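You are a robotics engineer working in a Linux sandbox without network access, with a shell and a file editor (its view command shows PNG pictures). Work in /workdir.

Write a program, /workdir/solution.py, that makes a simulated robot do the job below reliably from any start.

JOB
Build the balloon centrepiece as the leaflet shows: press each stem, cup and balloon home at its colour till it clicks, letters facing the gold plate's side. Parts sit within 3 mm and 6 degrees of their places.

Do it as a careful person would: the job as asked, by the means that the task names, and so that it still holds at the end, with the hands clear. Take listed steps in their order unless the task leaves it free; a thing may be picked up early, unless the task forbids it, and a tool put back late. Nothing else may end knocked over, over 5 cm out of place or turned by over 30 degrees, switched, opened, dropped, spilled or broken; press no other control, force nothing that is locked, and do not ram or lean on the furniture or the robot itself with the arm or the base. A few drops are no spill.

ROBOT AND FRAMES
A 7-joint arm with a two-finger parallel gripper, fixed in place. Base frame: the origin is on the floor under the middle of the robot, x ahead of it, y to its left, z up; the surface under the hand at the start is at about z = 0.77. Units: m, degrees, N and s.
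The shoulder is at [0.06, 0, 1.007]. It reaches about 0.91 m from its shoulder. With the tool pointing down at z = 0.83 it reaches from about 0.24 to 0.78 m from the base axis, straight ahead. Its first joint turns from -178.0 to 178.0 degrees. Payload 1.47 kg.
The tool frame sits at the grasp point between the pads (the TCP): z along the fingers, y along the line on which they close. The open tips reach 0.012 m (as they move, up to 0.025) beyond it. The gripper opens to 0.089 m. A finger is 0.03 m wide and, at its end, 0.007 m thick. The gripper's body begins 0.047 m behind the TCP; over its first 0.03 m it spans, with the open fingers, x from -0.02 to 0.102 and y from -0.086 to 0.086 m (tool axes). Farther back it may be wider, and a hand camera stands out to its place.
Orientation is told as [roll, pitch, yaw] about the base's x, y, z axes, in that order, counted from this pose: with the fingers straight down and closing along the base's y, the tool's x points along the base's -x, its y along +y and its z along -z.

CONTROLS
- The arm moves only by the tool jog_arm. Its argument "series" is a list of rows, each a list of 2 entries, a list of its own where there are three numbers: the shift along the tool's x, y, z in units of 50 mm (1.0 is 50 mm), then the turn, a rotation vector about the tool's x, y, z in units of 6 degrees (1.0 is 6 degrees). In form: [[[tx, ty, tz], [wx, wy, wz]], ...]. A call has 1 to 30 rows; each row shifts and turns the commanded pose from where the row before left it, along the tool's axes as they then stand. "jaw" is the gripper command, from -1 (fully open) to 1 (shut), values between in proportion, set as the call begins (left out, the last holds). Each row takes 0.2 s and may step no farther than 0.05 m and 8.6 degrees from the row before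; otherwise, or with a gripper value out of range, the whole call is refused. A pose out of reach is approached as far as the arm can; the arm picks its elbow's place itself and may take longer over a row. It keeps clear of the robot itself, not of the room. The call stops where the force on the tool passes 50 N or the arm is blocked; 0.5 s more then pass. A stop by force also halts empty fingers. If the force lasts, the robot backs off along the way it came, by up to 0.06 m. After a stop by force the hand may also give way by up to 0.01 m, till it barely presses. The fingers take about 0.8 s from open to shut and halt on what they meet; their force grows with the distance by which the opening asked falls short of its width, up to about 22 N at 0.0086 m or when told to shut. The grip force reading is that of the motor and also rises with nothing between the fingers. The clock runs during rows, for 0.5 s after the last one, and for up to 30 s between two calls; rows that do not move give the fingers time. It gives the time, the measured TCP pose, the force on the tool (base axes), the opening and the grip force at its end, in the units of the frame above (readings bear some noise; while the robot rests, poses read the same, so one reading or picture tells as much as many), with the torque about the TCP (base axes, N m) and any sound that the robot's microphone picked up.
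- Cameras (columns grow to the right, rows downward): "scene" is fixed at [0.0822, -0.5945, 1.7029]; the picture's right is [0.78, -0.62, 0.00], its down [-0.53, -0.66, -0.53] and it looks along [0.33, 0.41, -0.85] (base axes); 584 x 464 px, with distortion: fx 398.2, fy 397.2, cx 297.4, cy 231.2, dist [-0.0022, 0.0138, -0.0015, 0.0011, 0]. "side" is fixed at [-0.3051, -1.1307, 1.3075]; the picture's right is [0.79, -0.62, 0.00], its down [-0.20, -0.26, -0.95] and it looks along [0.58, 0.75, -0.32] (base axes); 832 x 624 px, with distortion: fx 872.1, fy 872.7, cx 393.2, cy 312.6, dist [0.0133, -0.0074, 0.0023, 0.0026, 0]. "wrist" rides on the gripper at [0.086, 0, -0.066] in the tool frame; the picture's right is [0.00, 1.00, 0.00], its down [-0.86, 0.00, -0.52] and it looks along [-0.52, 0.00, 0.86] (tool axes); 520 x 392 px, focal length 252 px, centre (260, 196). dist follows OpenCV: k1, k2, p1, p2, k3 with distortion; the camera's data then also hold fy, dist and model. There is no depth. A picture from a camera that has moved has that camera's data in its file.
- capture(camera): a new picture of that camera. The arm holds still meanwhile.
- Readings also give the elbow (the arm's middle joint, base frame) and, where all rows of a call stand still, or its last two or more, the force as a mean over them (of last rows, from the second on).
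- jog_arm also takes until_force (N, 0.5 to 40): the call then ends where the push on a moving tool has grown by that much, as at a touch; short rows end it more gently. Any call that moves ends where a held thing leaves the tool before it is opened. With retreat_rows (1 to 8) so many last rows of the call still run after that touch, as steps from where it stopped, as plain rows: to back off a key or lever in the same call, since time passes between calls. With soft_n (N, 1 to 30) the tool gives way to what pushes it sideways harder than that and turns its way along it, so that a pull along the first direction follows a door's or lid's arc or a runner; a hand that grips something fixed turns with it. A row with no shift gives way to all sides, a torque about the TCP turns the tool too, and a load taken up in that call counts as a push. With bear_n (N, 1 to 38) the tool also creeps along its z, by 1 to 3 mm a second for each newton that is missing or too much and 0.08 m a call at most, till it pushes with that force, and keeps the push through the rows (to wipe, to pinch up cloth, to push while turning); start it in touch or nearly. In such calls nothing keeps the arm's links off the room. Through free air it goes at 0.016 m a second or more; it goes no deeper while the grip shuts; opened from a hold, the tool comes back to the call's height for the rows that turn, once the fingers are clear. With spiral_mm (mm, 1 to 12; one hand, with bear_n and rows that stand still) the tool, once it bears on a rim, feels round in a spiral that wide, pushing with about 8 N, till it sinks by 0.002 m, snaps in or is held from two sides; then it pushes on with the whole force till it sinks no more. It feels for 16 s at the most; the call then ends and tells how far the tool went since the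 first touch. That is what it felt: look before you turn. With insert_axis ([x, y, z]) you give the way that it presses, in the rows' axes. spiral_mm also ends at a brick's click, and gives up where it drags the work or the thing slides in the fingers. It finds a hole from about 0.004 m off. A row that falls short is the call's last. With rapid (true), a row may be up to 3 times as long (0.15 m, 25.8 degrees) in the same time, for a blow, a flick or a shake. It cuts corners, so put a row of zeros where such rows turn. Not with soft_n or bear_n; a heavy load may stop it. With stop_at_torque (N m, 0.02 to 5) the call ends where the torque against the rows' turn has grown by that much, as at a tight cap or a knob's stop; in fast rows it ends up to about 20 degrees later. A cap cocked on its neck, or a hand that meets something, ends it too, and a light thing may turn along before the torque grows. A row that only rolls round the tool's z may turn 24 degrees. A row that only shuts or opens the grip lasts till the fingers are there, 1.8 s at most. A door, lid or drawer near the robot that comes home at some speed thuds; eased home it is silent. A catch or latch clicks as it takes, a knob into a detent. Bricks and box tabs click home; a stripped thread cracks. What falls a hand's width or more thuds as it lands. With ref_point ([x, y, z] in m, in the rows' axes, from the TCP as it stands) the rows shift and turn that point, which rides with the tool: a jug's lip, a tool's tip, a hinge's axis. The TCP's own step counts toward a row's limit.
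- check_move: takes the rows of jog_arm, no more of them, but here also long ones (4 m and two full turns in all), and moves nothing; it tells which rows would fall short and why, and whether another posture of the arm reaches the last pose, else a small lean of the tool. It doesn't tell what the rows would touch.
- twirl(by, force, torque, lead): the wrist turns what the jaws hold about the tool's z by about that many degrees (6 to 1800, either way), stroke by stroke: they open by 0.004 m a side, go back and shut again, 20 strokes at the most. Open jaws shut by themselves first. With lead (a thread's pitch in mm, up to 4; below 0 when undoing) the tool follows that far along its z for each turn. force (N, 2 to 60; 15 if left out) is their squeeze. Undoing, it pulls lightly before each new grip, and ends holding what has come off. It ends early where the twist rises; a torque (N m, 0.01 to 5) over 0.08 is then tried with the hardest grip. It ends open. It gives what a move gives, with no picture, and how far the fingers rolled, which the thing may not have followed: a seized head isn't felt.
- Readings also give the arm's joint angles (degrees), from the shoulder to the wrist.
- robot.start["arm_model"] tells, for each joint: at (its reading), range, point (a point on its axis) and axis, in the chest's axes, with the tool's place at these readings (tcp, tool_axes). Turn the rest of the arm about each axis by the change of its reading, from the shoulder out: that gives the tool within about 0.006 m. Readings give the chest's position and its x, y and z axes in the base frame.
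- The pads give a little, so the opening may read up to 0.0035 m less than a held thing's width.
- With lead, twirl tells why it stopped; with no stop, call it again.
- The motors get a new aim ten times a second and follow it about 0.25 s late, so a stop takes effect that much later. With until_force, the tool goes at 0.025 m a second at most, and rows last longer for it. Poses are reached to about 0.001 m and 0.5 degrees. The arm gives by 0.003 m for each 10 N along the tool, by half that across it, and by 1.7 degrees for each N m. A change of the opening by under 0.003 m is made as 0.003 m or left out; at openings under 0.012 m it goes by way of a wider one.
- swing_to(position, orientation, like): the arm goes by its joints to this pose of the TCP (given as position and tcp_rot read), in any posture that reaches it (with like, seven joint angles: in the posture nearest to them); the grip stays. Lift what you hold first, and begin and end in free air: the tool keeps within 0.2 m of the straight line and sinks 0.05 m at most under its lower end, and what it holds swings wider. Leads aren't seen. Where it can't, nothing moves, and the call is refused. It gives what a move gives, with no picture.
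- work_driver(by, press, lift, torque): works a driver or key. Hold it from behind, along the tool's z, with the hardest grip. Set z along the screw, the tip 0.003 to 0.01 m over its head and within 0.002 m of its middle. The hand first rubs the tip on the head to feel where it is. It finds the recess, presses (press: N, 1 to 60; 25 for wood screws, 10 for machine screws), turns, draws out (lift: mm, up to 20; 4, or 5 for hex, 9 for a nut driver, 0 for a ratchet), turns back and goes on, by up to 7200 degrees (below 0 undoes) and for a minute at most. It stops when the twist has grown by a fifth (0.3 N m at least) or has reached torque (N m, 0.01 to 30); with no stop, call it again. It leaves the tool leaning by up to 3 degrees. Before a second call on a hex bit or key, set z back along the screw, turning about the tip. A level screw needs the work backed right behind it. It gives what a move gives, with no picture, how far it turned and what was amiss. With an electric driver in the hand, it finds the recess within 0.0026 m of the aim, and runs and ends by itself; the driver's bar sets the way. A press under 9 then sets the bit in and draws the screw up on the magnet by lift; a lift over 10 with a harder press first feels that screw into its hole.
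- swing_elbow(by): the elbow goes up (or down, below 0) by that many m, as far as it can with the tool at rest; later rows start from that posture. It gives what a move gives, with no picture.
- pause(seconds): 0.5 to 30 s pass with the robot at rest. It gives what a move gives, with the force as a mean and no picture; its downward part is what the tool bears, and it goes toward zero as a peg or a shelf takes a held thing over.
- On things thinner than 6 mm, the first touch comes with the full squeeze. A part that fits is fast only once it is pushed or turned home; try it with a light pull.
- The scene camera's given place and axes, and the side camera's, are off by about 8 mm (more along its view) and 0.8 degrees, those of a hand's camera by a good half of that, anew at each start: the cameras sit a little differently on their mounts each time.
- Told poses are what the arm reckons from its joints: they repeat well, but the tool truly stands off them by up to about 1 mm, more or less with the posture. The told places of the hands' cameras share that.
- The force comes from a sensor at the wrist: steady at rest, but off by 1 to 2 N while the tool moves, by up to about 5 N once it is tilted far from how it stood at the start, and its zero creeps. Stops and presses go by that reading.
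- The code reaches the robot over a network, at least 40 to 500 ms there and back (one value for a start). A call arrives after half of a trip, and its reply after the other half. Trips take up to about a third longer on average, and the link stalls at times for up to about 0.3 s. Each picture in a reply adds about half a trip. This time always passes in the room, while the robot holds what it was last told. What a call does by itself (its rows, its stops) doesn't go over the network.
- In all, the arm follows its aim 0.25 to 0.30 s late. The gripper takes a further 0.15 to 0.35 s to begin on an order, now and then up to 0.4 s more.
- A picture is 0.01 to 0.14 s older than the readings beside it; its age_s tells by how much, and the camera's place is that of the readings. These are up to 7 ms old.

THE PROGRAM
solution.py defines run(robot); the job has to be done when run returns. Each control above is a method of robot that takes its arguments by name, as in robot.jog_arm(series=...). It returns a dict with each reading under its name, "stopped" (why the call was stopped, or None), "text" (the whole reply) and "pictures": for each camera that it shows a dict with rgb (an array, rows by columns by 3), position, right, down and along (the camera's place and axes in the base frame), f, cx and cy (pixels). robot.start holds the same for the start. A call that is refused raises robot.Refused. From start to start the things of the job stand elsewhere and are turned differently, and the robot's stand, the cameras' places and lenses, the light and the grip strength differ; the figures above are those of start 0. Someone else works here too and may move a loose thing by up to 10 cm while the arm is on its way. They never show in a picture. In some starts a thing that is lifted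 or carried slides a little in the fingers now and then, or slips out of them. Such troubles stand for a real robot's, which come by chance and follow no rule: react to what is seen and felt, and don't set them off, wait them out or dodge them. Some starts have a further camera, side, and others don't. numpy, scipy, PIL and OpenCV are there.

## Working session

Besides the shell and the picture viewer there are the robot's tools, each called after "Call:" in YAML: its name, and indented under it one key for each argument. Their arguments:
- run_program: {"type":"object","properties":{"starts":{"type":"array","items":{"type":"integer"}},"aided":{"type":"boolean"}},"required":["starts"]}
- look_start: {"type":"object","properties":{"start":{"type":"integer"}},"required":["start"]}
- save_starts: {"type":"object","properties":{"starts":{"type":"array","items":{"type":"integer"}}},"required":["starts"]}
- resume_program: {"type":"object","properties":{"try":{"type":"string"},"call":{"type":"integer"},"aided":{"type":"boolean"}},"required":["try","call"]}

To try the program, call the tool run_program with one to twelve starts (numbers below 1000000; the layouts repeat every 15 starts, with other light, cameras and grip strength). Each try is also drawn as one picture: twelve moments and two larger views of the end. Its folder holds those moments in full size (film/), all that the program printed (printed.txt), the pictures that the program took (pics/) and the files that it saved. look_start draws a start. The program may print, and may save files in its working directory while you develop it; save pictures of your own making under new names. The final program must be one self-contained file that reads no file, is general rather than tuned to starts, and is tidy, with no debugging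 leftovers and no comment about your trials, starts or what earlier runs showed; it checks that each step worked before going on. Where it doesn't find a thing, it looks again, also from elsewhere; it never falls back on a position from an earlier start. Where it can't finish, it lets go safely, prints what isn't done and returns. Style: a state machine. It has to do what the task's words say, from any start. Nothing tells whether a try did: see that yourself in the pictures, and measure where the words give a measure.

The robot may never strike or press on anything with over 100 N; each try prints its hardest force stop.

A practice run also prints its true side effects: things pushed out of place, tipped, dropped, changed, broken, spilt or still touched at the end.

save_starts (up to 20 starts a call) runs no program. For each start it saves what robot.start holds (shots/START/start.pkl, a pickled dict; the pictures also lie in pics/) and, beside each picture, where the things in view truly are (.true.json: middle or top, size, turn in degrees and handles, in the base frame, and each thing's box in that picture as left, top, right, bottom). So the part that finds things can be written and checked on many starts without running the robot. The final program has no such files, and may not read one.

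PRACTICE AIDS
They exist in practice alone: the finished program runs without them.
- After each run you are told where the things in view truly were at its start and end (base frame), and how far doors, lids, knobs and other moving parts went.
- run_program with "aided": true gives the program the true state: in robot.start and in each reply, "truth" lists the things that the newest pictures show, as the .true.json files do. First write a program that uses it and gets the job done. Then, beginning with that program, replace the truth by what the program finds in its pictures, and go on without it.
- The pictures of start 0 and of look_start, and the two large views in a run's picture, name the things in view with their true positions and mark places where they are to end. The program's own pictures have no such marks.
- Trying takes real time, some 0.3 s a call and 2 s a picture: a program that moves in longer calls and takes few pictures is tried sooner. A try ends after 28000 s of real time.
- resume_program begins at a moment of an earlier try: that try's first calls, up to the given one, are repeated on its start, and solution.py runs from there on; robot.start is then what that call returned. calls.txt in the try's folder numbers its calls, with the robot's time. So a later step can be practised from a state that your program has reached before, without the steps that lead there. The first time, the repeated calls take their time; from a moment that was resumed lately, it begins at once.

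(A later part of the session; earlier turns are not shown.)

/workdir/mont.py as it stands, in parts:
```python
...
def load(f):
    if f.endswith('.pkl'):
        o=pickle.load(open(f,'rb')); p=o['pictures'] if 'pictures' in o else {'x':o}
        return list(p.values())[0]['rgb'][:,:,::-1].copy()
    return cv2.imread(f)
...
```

```bash
cd /workdir && cat src/35_room.py src/40_find.py
```

```text
# ---------------------------------------------------------------------------------------------------
# The table and what stands on it
# ---------------------------------------------------------------------------------------------------

def box(low, high, frame=np.eye(4)):
    low, high = np.array(low, float), np.array(high, float)
    return frame @ shift((low + high) / 2), np.abs(high - low) / 2


class Boxes:
    def __init__(self, boxes):
        self.boxes = boxes
        into = inverse(np.array([T for T, _ in boxes]))
        self.axes = into[:, :3, :3].transpose(2, 1, 0).reshape(3, -1).astype(np.float32)
        self.origins = into[:, :3, 3].T.astype(np.float32)
        self.halves = np.array([half for _, half in boxes], np.float32).T

    def local(self, points):
        flat = points.reshape(-1, 3).astype(np.float32) @ self.axes
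        return flat.reshape(points.shape + (-1,)) + self.origins

    def distance(self, points):
        """The distance from each point to the nearest box (below zero inside it)."""
        beyond = np.abs(self.local(points)) - self.halves
        return np.min(norm(np.maximum(beyond, 0), axis=-2) + np.minimum(beyond.max(-2), 0), -1)

    def hide(self, eye, points):
        """Whether a box stands between the eye and each point."""
        start = self.local(eye)
        rays = self.local(points + unit(eye - points) * 2 * MM) - start
        rays = np.where(np.abs(rays) < 1e-7, 1e-7, rays)
        a, b = (-self.halves - start) / rays, (self.halves - start) / rays
        return np.any(np.maximum(np.minimum(a, b).max(-2), 0) < np.minimum(np.maximum(a, b).min(-2), 1), -1)


class Map:
    """What the views agree on at the table's level: a hue and a saturation for each cell."""

    STEP = 2.5 * MM
    LOW, SIZE = np.array([0.1, -0.85]), (390, 680)

    def __init__(self, views, height):
        corner = np.r_[self.LOW, height]

        def laid(name, border=0):
            return np.array([view.level(getattr(view, name), corner, self.STEP, self.SIZE, border) for view in views])

        labels, rgb = laid("label", DARK), laid("rgb")
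        self.warmth = self.quantile(np.clip(laid("warmth"), 0, 20), labels == OTHER, 0.5)
        self.saturation = self.quantile(laid("saturation"), labels != DARK, 0.7, 1.0)
        self.seen = np.any(labels != DARK, 0)
        lit = ndimage.minimum_filter(labels != DARK, (1, 5, 5))
        self.edges = [self.quantile(norm(np.roll(rgb, 1, axis) - np.roll(rgb, -1, axis), axis=-1), lit, 0.3, 0.0)
                      for axis in (1, 2)]
        self.places = (self.LOW + grid(*map(np.arange, self.SIZE)) * self.STEP).reshape(self.SIZE + (2,))

    @staticmethod
    def quantile(layers, valid, share, default=np.nan):
        rank = np.rint(share * (valid.sum(0) - 1)).astype(int)
        ranked = np.take_along_axis(np.sort(np.where(valid, layers, np.inf), 0), np.maximum(rank, 0)[None], 0)[0]
        return np.where(np.isfinite(ranked), ranked, default)

    def within(self, frame, half):
        local = (self.places - frame[:2, 3]) @ frame[:2, :2]
        return np.all(np.abs(local) < half[:2], -1)

    def match(self, values, inner, outer, limit, headings):
        """The level pose at which the values at the inner points most exceed those at the outer ones."""
        def scores(candidates):
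            frames = turn(UP, candidates[:, 2])[:, :2, :2].swapaxes(1, 2)
            cells = [(candidates[:, None, :2] + points @ frames - self.LOW) / self.STEP for points in (inner, outer)]
            a, b = (cv2.remap(values, at[..., ::-1].astype(np.float32), None, cv2.INTER_LINEAR, borderValue=np.nan)
                    for at in cells)
            return np.nan_to_num(np.clip((a - b) / limit, -1, 1)).mean(1)

        values = values.astype(np.float32)
        found = []
        for heading in headings:
            candidates = grid(np.arange(0.25, 0.9, 0.006), np.arange(-0.6, 0.6, 0.006), [heading])
            found.append(candidates[scores(candidates).argmax()])
        found = np.array(found)
        best = found[scores(found).argmax()]
        for width in (1, 0.3):
            near = np.linspace(-width, width, 9)
            candidates = best + grid(near * 0.006, near * 0.006, near * 3 * DEG)
            fits = scores(candidates)
            best = candidates[fits > fits.max() - 0.004].mean(0)
        return shift([best[0], best[1], 0]) @ turn(UP, best[2]), fits.max()

    def plate(self, values, half):
        """A rack's plate, which is yellower than the table.  Its y axis points away from the robot."""
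        along = np.linspace(-0.92, 0.92, 12)
        rim = np.vstack([grid(along, [-1, 1]), grid([-1, 1], along)])
        outward = np.where(np.abs(rim) == 1, rim, 0) * 4.5 * MM
        return self.match(values, rim * half - outward, rim * half + outward, 7.0, np.arange(-135, -44, 3) * DEG)

    def board(self, values, half_width):
        """The foot of the leaflet: a white strip with table before it and at both its ends."""
        along = np.linspace(-0.95, 0.95, 20) * half_width
        ends = grid([-1, 1], np.linspace(0.004, 0.016, 5))
        inner = np.vstack([grid(along, [0.005]), ends * [half_width - 0.008, 1]])
        outer = np.vstack([grid(along, [-0.005]), ends * [half_width + 0.018, 1]])
        return self.match(values, inner, outer, 1.0, np.arange(-135, -44, 2) * DEG)

    def line(self, axis, span, low, high):
        """The place, between low and high along an axis, of the clearest edge that runs through a span."""
        places = self.LOW[axis] + np.arange(self.SIZE[axis]) * self.STEP
        strength = np.sum(np.minimum(self.edges[axis], 0.08) * span, 1 - axis) / np.maximum(span.sum(1 - axis), 20)
        return places[np.argmax(strength * (places > low) * (places < high))]


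class Room:
    """Boxes for the table, the wall, the weight, the racks, the leaflet and other tall things."""

    def __init__(self, weight):
        self.table = weight[2, 3] - WEIGHT_SIZE[2]
        self.low_things, self.tall_things, self.racks = [], [], []
        self.front = self.back = self.right = self.left = None
        self.place_weight(weight)

    def place_weight(self, weight):
        self.weight = weight
        half = WEIGHT_SIZE / 2
        self.weight_box = box(-half * [1, 1, 2], half * [1, 1, 0], weight)
        self.solid = Boxes([box((-2, -2, 0), (2, 2, self.table)), self.weight_box] + self.low_things + self.tall_things)
        self.screens = Boxes([self.weight_box] + self.low_things[:6] + self.tall_things[:1])

    def find_racks(self, plan):
        """Finds the two racks, with their rails and pegs; tells whether both were seen clearly."""
        level = shift(UP * self.table)
        warmth = np.where(plan.within(self.weight, WEIGHT_SIZE / 2 + 0.006), np.nan, plan.warmth)
        balloon_rack, first = plan.plate(warmth, np.array([0.099, 0.119]))
        warmth[plan.within(balloon_rack, np.array([0.099, 0.119]))] = np.nan
        stem_rack, second = plan.plate(warmth, np.array([0.104, 0.079]))
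        self.racks = stem_rack, balloon_rack = level @ stem_rack, level @ balloon_rack
        self.low_things = [box((-0.099, -0.119, 0), (0.099, 0.119, 0.008), balloon_rack),
                           box((-0.104, -0.079, 0), (0.104, 0.079, 0.008), stem_rack),
                           box((-0.1, 0.032, 0), (0.1, 0.068, 0.026), stem_rack)]
        self.low_things += [box((-0.08, y - 0.015, 0), (0.08, y + 0.015, 0.026), balloon_rack) for y in (-0.09, 0, 0.09)]
        self.low_things += [box((x - 0.004, -0.044, 0), (x + 0.004, -0.036, 0.018), stem_rack)
                            for x in np.arange(-2, 3) * 0.04]
        self.place_weight(self.weight)
        self.scores = [first, second]
        return min(first, second) > 0.3

    def find_bounds(self, plan):
        """Finds the leaflet, the table's edges and tall things; tells whether the leaflet was seen clearly."""
        unknown = plan.within(self.weight, WEIGHT_SIZE / 2 + 0.01) | ~plan.seen
        leaflet, score = plan.board(np.where(unknown, np.nan, cv2.blur(1.0 * (plan.saturation < 0.3), (3, 3))), 0.21)
        self.leaflet = leaflet = shift(UP * self.table) @ leaflet
        corners = np.vstack([moved(T, grid([-1, 1], [-1, 1], [0]) * half) for T, half in self.low_things[:2]])
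        (near, right, _), (_, left, _) = corners.min(0), corners.max(0)
        x, y = plan.places[..., 0], plan.places[..., 1]
        self.front = plan.line(0, (y > right) & (y < left), 0.15, near - 0.008)
        wood = plan.seen & (plan.saturation > 0.45) & (plan.warmth < 9) & (y > right) & (y < left + 0.1)
        self.back = max(x[wood.sum(1) > 30, 0].max(initial=0), leaflet[0, 3] + 0.17)
        self.right = plan.line(1, (x > self.front) & (x < self.back), -0.8, right + 0.004)
        self.left = left + 0.1
        self.tall_things = [box((-0.212, 0, 0), (0.212, 0.05, 0.305), leaflet @ turn(EX, -28 * DEG)),
                            box((-0.212, 0.1, 0), (0.212, 0.2, 0.15), leaflet),
                            box((self.back - 0.005, -2, 0), (2, 2, 3)), box((0.2, -2, 0), (2, self.right - 0.2, 1.2))]
        grey = ~unknown & (plan.saturation < 0.25) & (x > self.front) & (x < self.back - 0.03) & (y > self.right)
        blobs, count = ndimage.label(ndimage.minimum_filter(ndimage.maximum_filter(grey, 5), 17))
        for blob in range(1, count + 1):
            places = plan.places[blobs == blob]
            # Glare looks grey too, but it does not reach the back of the table, where the tall things stand.
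            if len(places) > 300 and places[:, 0].max() > leaflet[0, 3] + 0.05 and not np.any(
                    plan.within(leaflet, np.array([0.21, 0.2]))[blobs == blob]):
                low, high = places.min(0) - 0.02, places.max(0) + 0.1
                self.tall_things.append(box((*low, 0), (*high, self.table + 0.5)))
        self.place_weight(self.weight)
        self.scores.append(score)
        return score > 0.5

    def is_free(self, points):
        """Whether a loose part's colour could truly be at these points, unlike a disc's or a printed one."""
        return Boxes([self.weight_box] + self.tall_things[:2]).distance(points) > 5 * MM

    def can_hold(self, part, T):
        """Whether a loose part could be resting at this pose."""
        balls = part.balls_at(T)
        middle = moved(T, part.middle[None])
        return self.is_free(middle)[0] and -0.008 < np.min(balls[:, 2] - balls[:, 3]) - self.table < 0.06


# ---------------------------------------------------------------------------------------------------
# Finding the weight and the loose parts
# ---------------------------------------------------------------------------------------------------

def nearest_views(views, point, count):
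    """The views that show a point from closest by."""
    pixels = [view.project(point[None]) for view in views]
    seeing = [view for view, at in zip(views, pixels) if view.inside(at, 12)[0]
              and np.any(view.labels_at(at + circle(4)[:, :2] * 6) != DARK)
              and (point - view.pose[:3, 3]) @ view.pose[:3, 2] > 0.03]
    return sorted(seeing, key=lambda view: norm(view.pose[:3, 3] - point))[:count]


def spot_weight(views, top):
    """A rough pose of the weight, from coloured spots on white that stand in the discs' row."""
    best = (2.5, None)
    for view in views:
        spots = []
        for colour in range(5):
            _, _, stats, middles = cv2.connectedComponentsWithStats((view.label == colour).astype(np.uint8))
            for place in view.on_level(middles[1:][stats[1:, cv2.CC_STAT_AREA] > 12], top):
                disc = view.labels_at(view.project(place + circle(16) * DISC_RADIUS * 0.75))
                around = view.labels_at(view.project(place + circle(16) * DISC_RADIUS * 1.7))
                if np.mean(disc == colour) > 0.6 and np.mean(around == WHITE) > 0.6:
                    spots.append((colour, place))
        for (a, first), (b, second) in itertools.combinations(spots, 2):
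            if a == b or abs(norm(second - first) / (b - a) / HOLE_PITCH - 1) > 0.08:
                continue
            along = unit(second - first)
            T = aimed(UP, np.cross(UP, along), (first + second) / 2 - along * ((a + b) / 2 - 2) * HOLE_PITCH)
            misses = [norm(moved(T, hole(colour)[None]) - place) for colour, place in spots]
            score = sum(1 - miss / 0.1 for miss in misses if miss < 0.012)
            if score > best[0]:
                best = (score, T)
    return best[1]


def balance_white(camera, weight, views):
    """Sets the white balance by the weight's top, which is a slightly warm white."""
    points = moved(weight, grid(np.linspace(-0.17, 0.17, 30), [-0.026, 0.026], [0]))
    seen = []
    for view in views:
        pixels = view.project(points)
        at = pixels[view.labels_at(pixels) == WHITE].astype(int)
        seen.append(view.raw[at[:, 1], at[:, 0]])
    seen = np.vstack(seen)
    if len(seen) > 40:
        white = np.median(seen, 0)
        camera.gains = (np.array([1.04, 1.01, 0.95]) * white.mean() / white).astype(np.float32)
        for view in views:
            view.classify()


def blank_out(view, label, corners, colour=None):
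    """Marks as unknown, in a view's labels, what a convex thing covers (of one colour only, if given)."""
    local = moved(inverse(view.pose), corners)
    local = local[local[:, 2] > 0.02]
    if len(local) > 2:
        mask = np.zeros_like(label)
        cv2.fillConvexPoly(mask, cv2.convexHull(np.rint(view.pixels(local)).astype(np.int32)), 1)
        label[(cv2.dilate(mask, np.ones((7, 7))) > 0) & (True if colour is None else label == colour)] = DARK


def unexplained(view, room, known):
    """A view's labels without the discs, the leaflet's print and the parts whose poses are known."""
    label = view.label.copy()
    board, half = room.tall_things[0]
    blank_out(view, label, moved(board, grid(np.linspace(-1, 1, 9), [-1], np.linspace(-0.8, 1, 9)) * half))
    for corners, colour in DISCS.pieces:
        blank_out(view, label, moved(room.weight, corners), colour)
    for part, T in known:
        blank_out(view, label, moved(T, part.corners))
    return label


def colour_shares(views, labels, low, size, step):
    """For each colour and each cell of a grid, the share of the views that show that colour there."""
    hits, blank = np.zeros((5, *size), np.uint8), np.zeros(size, np.uint8)
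    for view, label in zip(views, labels):
        laid = np.stack([view.level(label, low + UP * k * step, step, size, DARK) for k in range(size[2])], -1)
        blank += (laid == OTHER) * np.uint8(2) + (laid == WHITE)
        for colour in range(5):
            hits[colour] += laid == colour
    return [(seen > 1) * seen / (seen + blank * np.float32(0.5) + np.float32(0.5)) for seen in hits]


def clumps(part, share, low, step, room):
    """Groups of places where the part's middle may be."""
    cells = np.argwhere(share > 0.45)
    cells = cells[room.is_free(low + cells * step)]
    places = low + cells * step
    filled = ndimage.uniform_filter(share, {Kind.BALLOON: 9, Kind.CUP: 4, Kind.STEM: 2}[part.kind])[tuple(cells.T)]
    radius = 0.024 if part.kind is Kind.CUP else part.top * 1.1
    for _ in range(6):
        if filled.max(initial=0) < 0.33:
            return
        near = norm(places - places[filled.argmax()], axis=1) < radius
        group = places[near & (filled > 0.6 * filled.max())]
        yield group[np.random.default_rng(0).permutation(len(group))[:200]]
        filled = np.where(near, 0, filled)


def rough_poses(part, places, views, count):
    """The few distinct poses, with the middle at one of these places, whose extent best fits the colour."""
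    axes = np.vstack([UP, directions(120), circle(60 if part.kind is Kind.STEM else 24)])
    frames = aimed(axes, [0.3, 0.5, 0.8])
    if part.kind is Kind.BALLOON:
        frames = frames[axes[:, 2] >= 0] @ turn(EX, np.pi / 2)
        corners, margin = directions(200) * LENS, 4 * MM
    else:
        corners, margin = part.corners[::2] - part.middle, 2.5 * MM
    spine = moved(frames, np.outer(np.linspace(-0.8, 0.8, 5) * corners[:, 2].max(), UP))
    corners, centre = moved(frames, corners), places.mean(0)
    weights = np.r_[np.full(12, 1 / 12), np.full(12, -1 / 12), np.full(5, 0.15)].astype(np.float32)
    scores = np.zeros((len(places), len(frames)))
    for view in views:
        outward = circle(12) @ aimed(centre - view.pose[:3, 3], [0.3, 0.5, 0.8])[:3, :3].T
        extremes = np.take_along_axis(corners, (corners @ outward.T).argmax(1)[..., None], 1)
        probes = np.concatenate([extremes - outward * margin, extremes + outward * margin, spine], 1)
        around = view.project(centre + probes.reshape(-1, 3)) - view.project(centre[None])
        pixels = view.project(places).astype(np.float32)[:, None] + around.astype(np.float32)
        own = np.where(view.label == part.colour, 1, 0.3 * ((view.label < WHITE) | (view.label == DARK)))
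        seen = cv2.remap(cv2.blur(own.astype(np.float32), (3, 3)), pixels, None, cv2.INTER_LINEAR, borderValue=0.3)
        scores += seen.reshape(scores.shape + (-1,)) @ weights / (len(views) + 0.5)
    column = 1 if part.kind is Kind.BALLOON else 2
    chosen = []
    while len(chosen) < count and scores.max() > 0.3:
        place, frame = np.unravel_index(scores.argmax(), scores.shape)
        chosen.append((scores.max(), shift(places[place]) @ frames[frame] @ shift(-part.middle), views))
        alike = frames[:, :3, column] @ frames[frame, :3, column]
        alike = alike if part.kind is Kind.CUP else np.abs(alike)
        scores[np.ix_(norm(places - places[place], axis=1) < 0.012, alike > 0.85)] = 0
    return chosen


def turned_by_letter(shape, T, views):
    """A balloon's pose, turned in its own plane till its letter and peg lie where the views show white."""
    edges, _, beyond = shape.letter
    peg = np.outer([-0.050, -0.054, -0.058, -0.062], UP)
    poses = T @ turn(EY, np.arange(90) * 4 * DEG)
    scores = np.zeros(len(poses))
    for view in views:
        def white(points):
            return view.labels_at(view.project(moved(poses, points))) == WHITE

        eyes = moved(inverse(poses), view.pose[None, :3, 3])
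        weights = np.maximum(facing(edges, eyes) - 0.2, 0)
        scores += np.sum(weights * (1.0 * white(edges * 2.5 - beyond * 1.5) - white(beyond * 1.5 - edges * 0.5)), 1)
        scores += np.sum(white(peg) & ~white(peg + EX * 0.008) & ~white(peg - EX * 0.008), 1) * 1.5
    return poses[scores.argmax()]


def fit_from_rough(part, T, views):
    """Fits a part from a rough pose, also the other way up: (pose, covariance, matched share)."""
    loose, quick = spread(8 * MM, 0.5), (1, 1, 0.6, 0.3, 0)
    if part.kind is Kind.BALLOON:
        T = fit(Shape([], part.colour), T, loose, views, 10 * MM, quick)[0]
        return fit(part.shape, turned_by_letter(part.shape, T, views), loose, views, 4 * MM)
    first = fit(part.shape, T, loose, views, 7 * MM)
    second = fit(part.shape, part.flipped(first[0]), loose, views, 6 * MM)
    return max(first, second, key=lambda result: result[2])


def find_parts(parts, known, views, low, high, room):
    """Looks for parts in a box over the table, large ones first; gives the fit of each one that is found."""
    step, found = 4 * MM, {}
    size = np.ceil((high - low) / step).astype(int)
    for kind in sorted({part.kind for part in parts}, key=lambda kind: -kind.value):
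        poses = [(part, part.pose) for part in known] + [(part, result[0]) for part, result in found.items()]
        shares = colour_shares(views, [unexplained(view, room, poses) for view in views], low, size, step)
        for part in (part for part in parts if part.kind is kind):
            guesses = []
            for places in clumps(part, shares[part.colour], low, step, room):
                near = nearest_views(views, places.mean(0), 6)
                guesses += rough_poses(part, places, near, 4) if len(near) > 1 else []
            best = (None, None, 0.55)
            for rank, (_, T, near) in enumerate(sorted(guesses, key=lambda guess: -guess[0])[:7]):
                result = fit_from_rough(part, T, near)
                if result[2] > best[2] and room.can_hold(part, result[0]):
                    best = found[part] = result
                if best[2] > 0.86 - 0.04 * rank:
                    break
    return found
```

```bash
cd /workdir && cat lib0.py dv.py tmp/t9.py
```

```text
import numpy as np, pickle
from scipy.spatial.transform import Rotation as Rot
R0 = np.diag([-1.0, 1.0, -1.0])
def rot_of(rpy): return Rot.from_euler('xyz', rpy, degrees=True).as_matrix() @ R0
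def rpy_of(R): return Rot.from_matrix(R @ R0.T).as_euler('xyz', degrees=True)
def unit(v):
    v=np.asarray(v,float); return v/np.linalg.norm(v)
class Arm:
    def __init__(s, robot):
        s.r=robot; s.take(robot.start); s.pc=s.p.copy(); s.Rc=s.R.copy(); s.n=0
    def take(s,o):
        s.o=o; s.p=np.array(o['position']); s.R=rot_of(o['tcp_rot']); return o
    def rows(s,p,R,step=0.045,ang=8.0):
        p0,Ra=s.p,s.R
        rv=Rot.from_matrix(Ra.T@R).as_rotvec()
        n=int(max(1,np.ceil(np.linalg.norm(p-p0)/step),np.ceil(np.degrees(np.linalg.norm(rv))/ang)))
        rows=[];Rk=Ra
        for k in range(n):
            rows.append([list(Rk.T@(p-p0)/n/0.05), list(np.degrees(rv)/n/6)])
            Rk=Rk@Rot.from_rotvec(rv/n).as_matrix()
        return rows
    def go(s,p,R=None,step=0.045,**kw):
        p=np.array(p,float); R=s.R if R is None else R
        rows=s.rows(p,R,step)
        while rows:
            o=s.take(s.r.jog_arm(series=rows[:30],**kw)); rows=rows[30:]
            if o['stopped']: print('stopped',o['stopped']); break
        print('go err',np.round((s.p-p)*1000,1),np.round(np.degrees(Rot.from_matrix(s.R@R.T).as_rotvec()),2),o['joint angles'],list(o.get('pictures',{})))
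        return o
    def shot(s,name,cam='wrist'):
        o=s.r.capture(camera=cam)
        pickle.dump(o,open(name+'.pkl','wb'))
        return o
def look_R(along,right):
    # tool rotation for which the wrist camera looks along `along`, picture right = `right`
    a=unit(along); y=unit(np.array(right)-a*np.dot(a,right)); d=np.cross(a,y)
    C=np.array([[0,1,0],[-0.8559,0,-0.5172],[-0.5172,0,0.8559]]).T
    return np.column_stack([y,d,a])@C.T
CAM=np.array([0.086,0,-0.066])

def skew(a): return np.array([[0,-a[2],a[1]],[a[2],0,-a[0]],[-a[1],a[0],0]])
class Kin:
    def __init__(s,start):
        m=start['arm_model']; c=np.array(start['chest position'])
        s.q0=np.radians(m['at']); s.lim=np.radians(m['range'])
        s.pt=np.array(m['point'])+c; s.ax=np.array([unit(a) for a in m['axis']])
        s.tcp=np.array(m['tcp'])+c
        u,_,v=np.linalg.svd(np.array(m['tool_axes']).T); s.Rt=u@v
        s.K=[skew(a) for a in s.ax]
    def fk(s,q):
        R=np.eye(3);t=np.zeros(3);P=[];A=[]
        for i in range(7):
            P.append(R@s.pt[i]+t);A.append(R@s.ax[i])
            d=q[i]-s.q0[i];K=s.K[i]
            Ri=np.eye(3)+np.sin(d)*K+(1-np.cos(d))*K@K
            t=R@(s.pt[i]-Ri@s.pt[i])+t;R=R@Ri
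        return R@s.tcp+t,R@s.Rt,np.array(P),np.array(A)
    def ik(s,p,R,q,n=100):
        q=q.copy()
        for it in range(n):
            pp,RR,P,A=s.fk(q)
            e=np.r_[p-pp,0.3*Rot.from_matrix(R@RR.T).as_rotvec()]
            if np.linalg.norm(e)<1e-4: return q
            J=np.vstack([np.cross(A,pp-P).T,0.3*A.T])
            dq=J.T@np.linalg.solve(J@J.T+1e-4*np.eye(6),e)
            dq*=min(1,0.3/np.abs(dq).max())
            q=np.clip(q+dq,s.lim[:,0]+.05,s.lim[:,1]-.05)
        return None
    def solve(s,p,R):
        best=None
        az=np.arctan2(p[1],p[0]-0.06)
        for j7 in (-2,0,2):
            q=s.ik(p,R,np.array([az,0,0,1.9,0,1.2,j7]))
            if q is not None:
                c=q[2]**2+q[4]**2+0.1*q[6]**2
                if best is None or c<best[0]: best=(c,q)
        return None if best is None else best[1]
def swing(a,p,R):
    k=Kin(a.r.start) if not hasattr(a,'k') else a.k
    a.k=k
    q=k.solve(np.array(p,float),R)
    o=a.take(a.r.swing_to(position=list(map(float,p)),orientation=list(rpy_of(R)),like=list(np.degrees(q))))
    print('swing',np.round(np.degrees(q)),o['joint angles'],np.round((a.p-p)*1000,1),o['time_s'],o['stopped'])
    return o
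def truth(o,name):
    for t in o['truth']:
        if t['name']==name: return t
Z=np.array([0,0,1.0]); STILL=[[0,0,0],[0,0,0]]
def brief(o):
    extra={k:v for k,v in o.items() if k not in ('stopped','text','time_s','position','tcp_rot','force','moment','width','finger_force','joint angles','elbow',"joints allow a turn about the tool's z of",'chest position','chest axes','truth','pictures')}
    return f"t{o['time_s']} p{o['position']} r{o['tcp_rot']} F{o['force']} M{o['moment']} w{o['width']} g{o['finger_force']} {o['stopped']} {extra}"
def tr(o,name):
    t=truth(o,name); return None if t is None else (t['centre'],t['yaw'],t['tilt'])
def jaw(a,w):
    j=1 if w<=0 else float(np.clip(1-2*w/0.0889,-1,1))
    return a.take(a.r.jog_arm(series=[STILL],jaw=j))
def shift(a,d,n=1,**kw):
    return a.take(a.r.jog_arm(series=[[list(a.R.T@np.array(d)/n/0.05),[0,0,0]]]*n,**kw))
def go(a,p,R=None,**kw):
    p=np.array(p,float); R=a.R if R is None else R
    o=a.take(a.r.jog_arm(series=a.rows(p,R,0.02,6)+[STILL]*2,**kw))
    return o
def b(o,name,pre=''):
    extra={k:v for k,v in o.items() if not k.startswith('stopped') and k not in ('text','time_s','position','tcp_rot','force','moment','width','finger_force','joint angles','elbow',"joints allow a turn about the tool's z of",'chest position','chest axes','truth','pictures','mean force')}
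    print(pre,o['position'],o['force'],o['width'],(o['stopped'] or '')[:18],extra or '',tr(o,name))
def goto(a,p,R=None,**kw):
    p=np.array(p,float); R=a.R if R is None else R
    go(a,p,R,**kw)
    for i in range(2):
        if np.linalg.norm(a.p-p)>0.0004: go(a,p,R)
    return a.o
class Shots:
    def __init__(s,a): s.a=a; s.n=0
    def __call__(s,tag='a',cam='wrist'):
        a=s.a; o=a.r.capture(camera=cam); o['pose']=(a.p,a.R,a.o['width'],a.o['joint angles'])
        pickle.dump(o,open(f'{tag}{s.n:02d}.pkl','wb')); s.n+=1; return o
W0=np.array([0.5044,-0.0770,0.8035]); ex0=np.array([np.cos(np.radians(-86.19)),np.sin(np.radians(-86.19)),0])
hole=lambda k: W0+ex0*(k-2)*0.078
# development helpers
import pickle,glob,sys,time
from dev import *
np.set_printoptions(precision=2,suppress=True,linewidth=200)
def load_views(pattern,camera):
    vs=[]
    for f in sorted(glob.glob(pattern),key=lambda s:s[-6:]):
        o=pickle.load(open(f,'rb'))
        if 'pictures' in o and 'wrist' in o['pictures'] and 'pose' in o:
            v=View(o['pictures']['wrist'],camera); v.name=f.split('/')[-1][:-4]; v.o=o; vs.append(v)
    return vs
def draw(view,items,scale=3,crop=None,labels=False):
    im=(np.clip(view.rgb,0,1)*255).astype(np.uint8)[:,:,::-1]
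    if labels: im=np.array([[180,105,255],[0,120,255],[160,160,0],[160,0,120],[255,60,0],[255,255,255],[0,0,0],[110,130,130]],np.uint8)[view.label]
    im=cv2.resize(np.ascontiguousarray(im),None,fx=scale,fy=scale,interpolation=cv2.INTER_CUBIC if not labels else cv2.INTER_NEAREST)
    for shape,T in items:
        tv=inverse(view.pose)@T; P,N,C=outline(shape,tv,view)
        if len(P):
            for u in view.pixels(moved(tv,P)):
                cv2.circle(im,tuple(np.rint((u+.5)*scale-.5).astype(int).tolist()),0 if scale<3 else 1,(0,255,0),-1)
    if crop is not None:
        c=((view.project(crop[0][None])[0]+.5)*scale).astype(int); h=crop[1]
        im=cv2.copyMakeBorder(im,h,h,h,h,0); c=np.clip(c,0,[im.shape[1]-2*h-1,im.shape[0]-2*h-1]); im=im[c[1]:c[1]+2*h,c[0]:c[0]+2*h].copy()
    return im
def truth_axes(t):
    """candidate rotations from yaw (heading of local x) and tilt"""
    return t['centre'],t['yaw'],t['tilt']
def weight_pose(T):
    t=T['balloon weight']; return shift(np.array(t['centre'])+UP*0.017)@turn(UP,t['yaw']*DEG)
STARTS=(0,1,2,4,6,8,10,12,14)
def load_start(s,calib=True):
    cam=Camera()
    if s: vs=load_views(f'/workdir/runs/012_start{s}/[hwsb][0-9]*.pkl',cam); T=pickle.load(open(f'/workdir/runs/012_start{s}/T.pkl','rb'))
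    else:
        vs=load_views('/workdir/runs/004_start0/[wsb][0-9]*.pkl',cam); T={t['name']:t for v in vs for t in v.o['truth']}
    W=None
    if calib: W,=calibrate(cam,[(DISCS,weight_pose(T),spread([.02,.02,.002],[.001,.001,.05]))],vs,0.014)
    return cam,vs,T,W
def truth_guesses(t,off):
    # local x has heading yaw; z has the given tilt
    out=[]; y=t['yaw']*DEG
    for el in np.arange(-85,86,5)*DEG:
        x=np.array([np.cos(y)*np.cos(el),np.sin(y)*np.cos(el),np.sin(el)])
        u=unit(UP-x*x[2]); v=np.cross(x,u); c=np.cos(t['tilt']*DEG)/u[2]
        if abs(c)>1.001: continue
        for sg in (1,-1):
            z=u*c+v*sg*np.sqrt(max(0,1-c*c)); out.append(pose(np.c_[x,np.cross(z,x),z],np.array(t['centre'])+z*off))
    return out
def crop_fit(v,shape,T,mid,size=190,span=None,labels=False):
    tv=inverse(v.pose)@T; P,N,C=outline(shape,tv,v); c=v.project(mid[None])[0]
    d=(mid-v.pose[:3,3])@v.pose[:3,2]; half=span*v.focal/d; k=size/2/half
    M=np.array([[k,0,size/2-k*c[0]],[0,k,size/2-k*c[1]]])
    src=(np.clip(v.rgb,0,1)*255).astype(np.uint8)[:,:,::-1].copy()
    if labels: src=np.array([[180,105,255],[0,120,255],[160,160,0],[160,0,120],[255,60,0],[255,255,255],[0,0,0],[110,130,130]],np.uint8)[v.label]
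    im=cv2.warpAffine(src,M,(size,size),flags=cv2.INTER_CUBIC)
    if len(P):
        px=v.pixels(moved(tv,P)); g,h=find_edges(v,px,N,C,2)
        hid=v.camera.room.screens.hide(v.pose[:3,3],moved(T,P)) if v.camera.room else np.zeros(len(P),bool)
        for u,gg,hh,h2 in zip(px,g,h,hid):
            u=np.rint(M@np.r_[u,1]).astype(int); col=(255,255,0) if h2 else (0,255,0) if abs(gg)<1 else (255,128,0) if hh else (0,0,255)
            cv2.circle(im,tuple(u.tolist()),1,col,-1)
    cv2.putText(im,getattr(v,'name',''),(2,10),0,.4,(255,255,255),1)
    return im
import sys; sys.path.insert(0,'/workdir')
from dv import *
NM={Kind.STEM:'balloon stem',Kind.CUP:'balloon cup',Kind.BALLOON:'foil balloon'}; OFF={Kind.STEM:0,Kind.CUP:.018,Kind.BALLOON:.012}
def check(part,P,T):
    t=T.get(f'{COLOURS[part.colour]} {NM[part.kind]}')
    if t is None: return None
    return norm(P[:3,3]-P[:3,2]*OFF[part.kind]-t['centre'])*1e3, np.arccos(P[2,2])/DEG-t['tilt']
def setup(s):
    cam,vs,T,_=load_start(s,False)
    W0=spot_weight([v for v in vs if v.name[0]=='h'],0.804)
    cv=[v for v in vs if v.name[0] in 'hw']
    W,=calibrate(cam,[(DISCS,W0,spread([.02,.02,.002],[.001,.001,.05]))],cv,0.014); balance_white(cam,W,vs)
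    room=Room(W); room.find_racks(Map(vs,room.table+.004)); room.find_bounds(Map(vs[:4],room.table+.002)); cam.room=room
    return cam,vs,T,room
if __name__=='__main__':
  which=sys.argv[1]
  for s in STARTS[1:]:
    cam,vs,T,room=setup(s)
    parts=[Part(k,c) for k in Kind for c in range(5)]; t1=time.time()
    f=find_parts(parts,[],[v for v in vs if v.name[0] in which],np.array([.15,-.75,.772]),np.array([1.0,.7,.93]),room)
    print(s,np.array([room.front,room.back,room.right]),len(room.tall_things),'%.1fs'%(time.time()-t1),' '.join(p.kind.name[0]+str(p.colour)+':'+('--' if p not in f else '%.2f/%.1f/%.0f'%(f[p][2],*check(p,f[p][0],T))) for p in parts))
```

View /workdir/start0/pics/000_side.png

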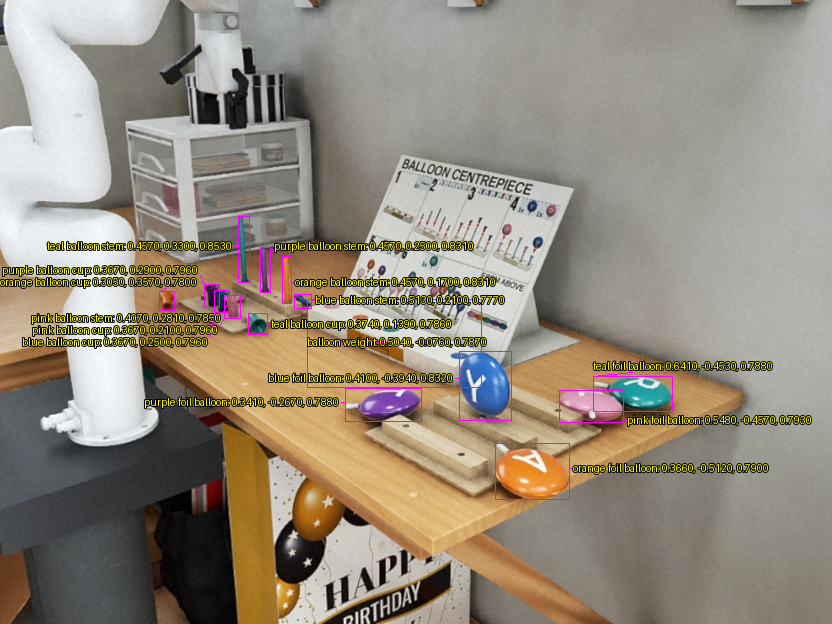

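```bash
cd /workdir && cat mont.py; ls shots/0 shots/0/pics; python3 - <<'E'
import pickle,json,glob,numpy as np
s=pickle.load(open('shots/0/start.pkl','rb'))
print({k:v for k,v in s.items() if k not in('pictures','text')})
t=json.load(open(glob.glob('shots/0/pics/*scene*true.json')[0]))
for x in (t if isinstance(t,list) else t.get('things',t)): print({k:v for k,v in x.items() if k!='box'})
E
```

```text
import sys,pickle,cv2,numpy as np,glob
def load(f):
    if f.endswith('.pkl'):
        o=pickle.load(open(f,'rb')); p=o['pictures'] if 'pictures' in o else {'x':o}
        return list(p.values())[0]['rgb'][:,:,::-1].copy()
    return cv2.imread(f)
def mont(ims,cols,out='tmp/a.png',scale=1.0):
    h=max(i.shape[0] for i in ims); w=max(i.shape[1] for i in ims)
    rows=-(-len(ims)//cols); M=np.zeros((rows*h,cols*w,3),np.uint8)
    for k,i in enumerate(ims): M[k//cols*h:k//cols*h+i.shape[0],k%cols*w:k%cols*w+i.shape[1]]=i
    if scale!=1: M=cv2.resize(M,None,fx=scale,fy=scale,interpolation=cv2.INTER_AREA if scale<1 else cv2.INTER_CUBIC)
    cv2.imwrite(out,M)
if __name__=='__main__':
    cols=int(sys.argv[1]); sc=float(sys.argv[2]); ims=[]
    for f in sys.argv[3:]:
        i=load(f); cv2.putText(i,f.split('/')[-1][:-4],(3,14),0,0.5,(0,0,255),1); ims.append(i)
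    mont(ims,cols,scale=sc)
shots/0:
pics
start.pkl

shots/0/pics:
000_scene.json
000_scene.png
000_scene.true.json
000_side.json
000_side.png
000_side.true.json
000_wrist.json
000_wrist.png
000_wrist.true.json
{'stopped': None, 'time_s': 0.0, 'position': [0.4118, 0.2784, 1.1172], 'tcp_rot': [0.0, 0.0, 0.0], 'force': [0.0, 0.0, 0.0], 'moment': [0.0, 0.0, 0.0], 'width': 0.0889, 'finger_force': 0.0, 'joint angles': [37.9, -5.0, 0.4, 97.8, 0.0, 87.2, -141.7], 'elbow': [0.0807, 0.0169, 1.3029], 'chest position': [-0.0001, -0.0, 1.0071], 'chest axes': [[1.0, 0.0, 0.0], [0.0, 1.0, 0.0], [0.0, 0.0, 1.0]], 'arm_model': {'at': [37.9, -4.99, 0.44, 97.83, 0.03, 87.18, -141.67], 'range': [[-175.0, 175.0], [-116.0, 118.0], [-175.0, 175.0], [-3.0, 181.0], [-175.0, 175.0], [-95.0, 178.0], [-175.0, 175.0]], 'point': [[0.06, 0.0, 0.0], [0.06, 0.0, 0.0], [0.0399, -0.0157, 0.2919], [0.0809, 0.0168, 0.2965], [0.3522, 0.2314, 0.3569], [0.3522, 0.2314, 0.3569], [0.4118, 0.2785, 0.2599]], 'axis': [[0.0, 0.0, 1.0], [-0.6143, 0.7891, 0.0], [-0.0687, -0.0535, 0.9962], [-0.6203, 0.7844, -0.0007], [0.7834, 0.6195, -0.0494], [-0.6203, 0.7844, -0.0002], [-0.0001, -0.0003, -1.0]], 'slides': [False, False, False, False, False, False, False], 'tcp': [0.4118, 0.2784, 0.1101], 'tool_axes': [[-1.0, -0.0001, 0.0001], [-0.0001, 1.0, -0.0003], [-0.0001, -0.0003, -1.0]]}}
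{'name': 'balloon weight', 'centre': [0.504, -0.076, 0.787], 'size': [0.36, 0.072, 0.034], 'yaw': -86.0, 'tilt': 0, 'foot_top_z': [0.77, 0.804]}
{'name': 'pink balloon stem', 'centre': [0.407, 0.281, 0.785], 'size': [0.015, 0.015, 0.055], 'yaw': 34.0, 'tilt': 94, 'foot_top_z': [0.774, 0.796]}
{'name': 'orange balloon stem', 'centre': [0.457, 0.17, 0.831], 'size': [0.015, 0.015, 0.1], 'yaw': -90.0, 'tilt': 0, 'foot_top_z': [0.781, 0.881]}
{'name': 'teal balloon stem', 'centre': [0.457, 0.33, 0.853], 'size': [0.015, 0.015, 0.145], 'yaw': -90.0, 'tilt': 0, 'foot_top_z': [0.781, 0.926]}
{'name': 'purple balloon stem', 'centre': [0.457, 0.25, 0.831], 'size': [0.015, 0.015, 0.1], 'yaw': -90.0, 'tilt': 0, 'foot_top_z': [0.781, 0.881]}
{'name': 'blue balloon stem', 'centre': [0.513, 0.21, 0.777], 'size': [0.015, 0.015, 0.055], 'yaw': 161.0, 'tilt': 94, 'foot_top_z': [0.766, 0.788]}
{'name': 'pink balloon cup', 'centre': [0.367, 0.21, 0.796], 'size': [0.029, 0.029, 0.036], 'yaw': -90.0, 'tilt': 0, 'foot_top_z': [0.778, 0.814]}
{'name': 'orange balloon cup', 'centre': [0.305, 0.357, 0.78], 'size': [0.029, 0.029, 0.036], 'yaw': 154.0, 'tilt': 81, 'foot_top_z': [0.759, 0.802]}
{'name': 'teal balloon cup', 'centre': [0.374, 0.139, 0.786], 'size': [0.029, 0.029, 0.036], 'yaw': -104.0, 'tilt': 95, 'foot_top_z': [0.77, 0.802]}
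{'name': 'purple balloon cup', 'centre': [0.367, 0.29, 0.796], 'size': [0.029, 0.029, 0.036], 'yaw': -90.0, 'tilt': 0, 'foot_top_z': [0.778, 0.814]}
{'name': 'blue balloon cup', 'centre': [0.367, 0.25, 0.796], 'size': [0.029, 0.029, 0.036], 'yaw': -90.0, 'tilt': 0, 'foot_top_z': [0.778, 0.814]}
{'name': 'pink foil balloon', 'centre': [0.548, -0.457, 0.793], 'size': [0.084, 0.036, 0.108], 'yaw': 130.0, 'tilt': 103, 'foot_top_z': [0.761, 0.826]}
{'name': 'orange foil balloon', 'centre': [0.366, -0.512, 0.79], 'size': [0.084, 0.036, 0.108], 'yaw': -8.0, 'tilt': 96, 'foot_top_z': [0.766, 0.815]}
{'name': 'teal foil balloon', 'centre': [0.641, -0.453, 0.788], 'size': [0.084, 0.036, 0.108], 'yaw': 23.0, 'tilt': 90, 'foot_top_z': [0.77, 0.806]}
{'name': 'purple foil balloon', 'centre': [0.341, -0.267, 0.788], 'size': [0.084, 0.036, 0.108], 'yaw': -147.0, 'tilt': 78, 'foot_top_z': [0.755, 0.821]}
{'name': 'blue foil balloon', 'centre': [0.41, -0.394, 0.832], 'size': [0.084, 0.036, 0.108], 'yaw': -87.0, 'tilt': 0, 'foot_top_z': [0.778, 0.886]}
```

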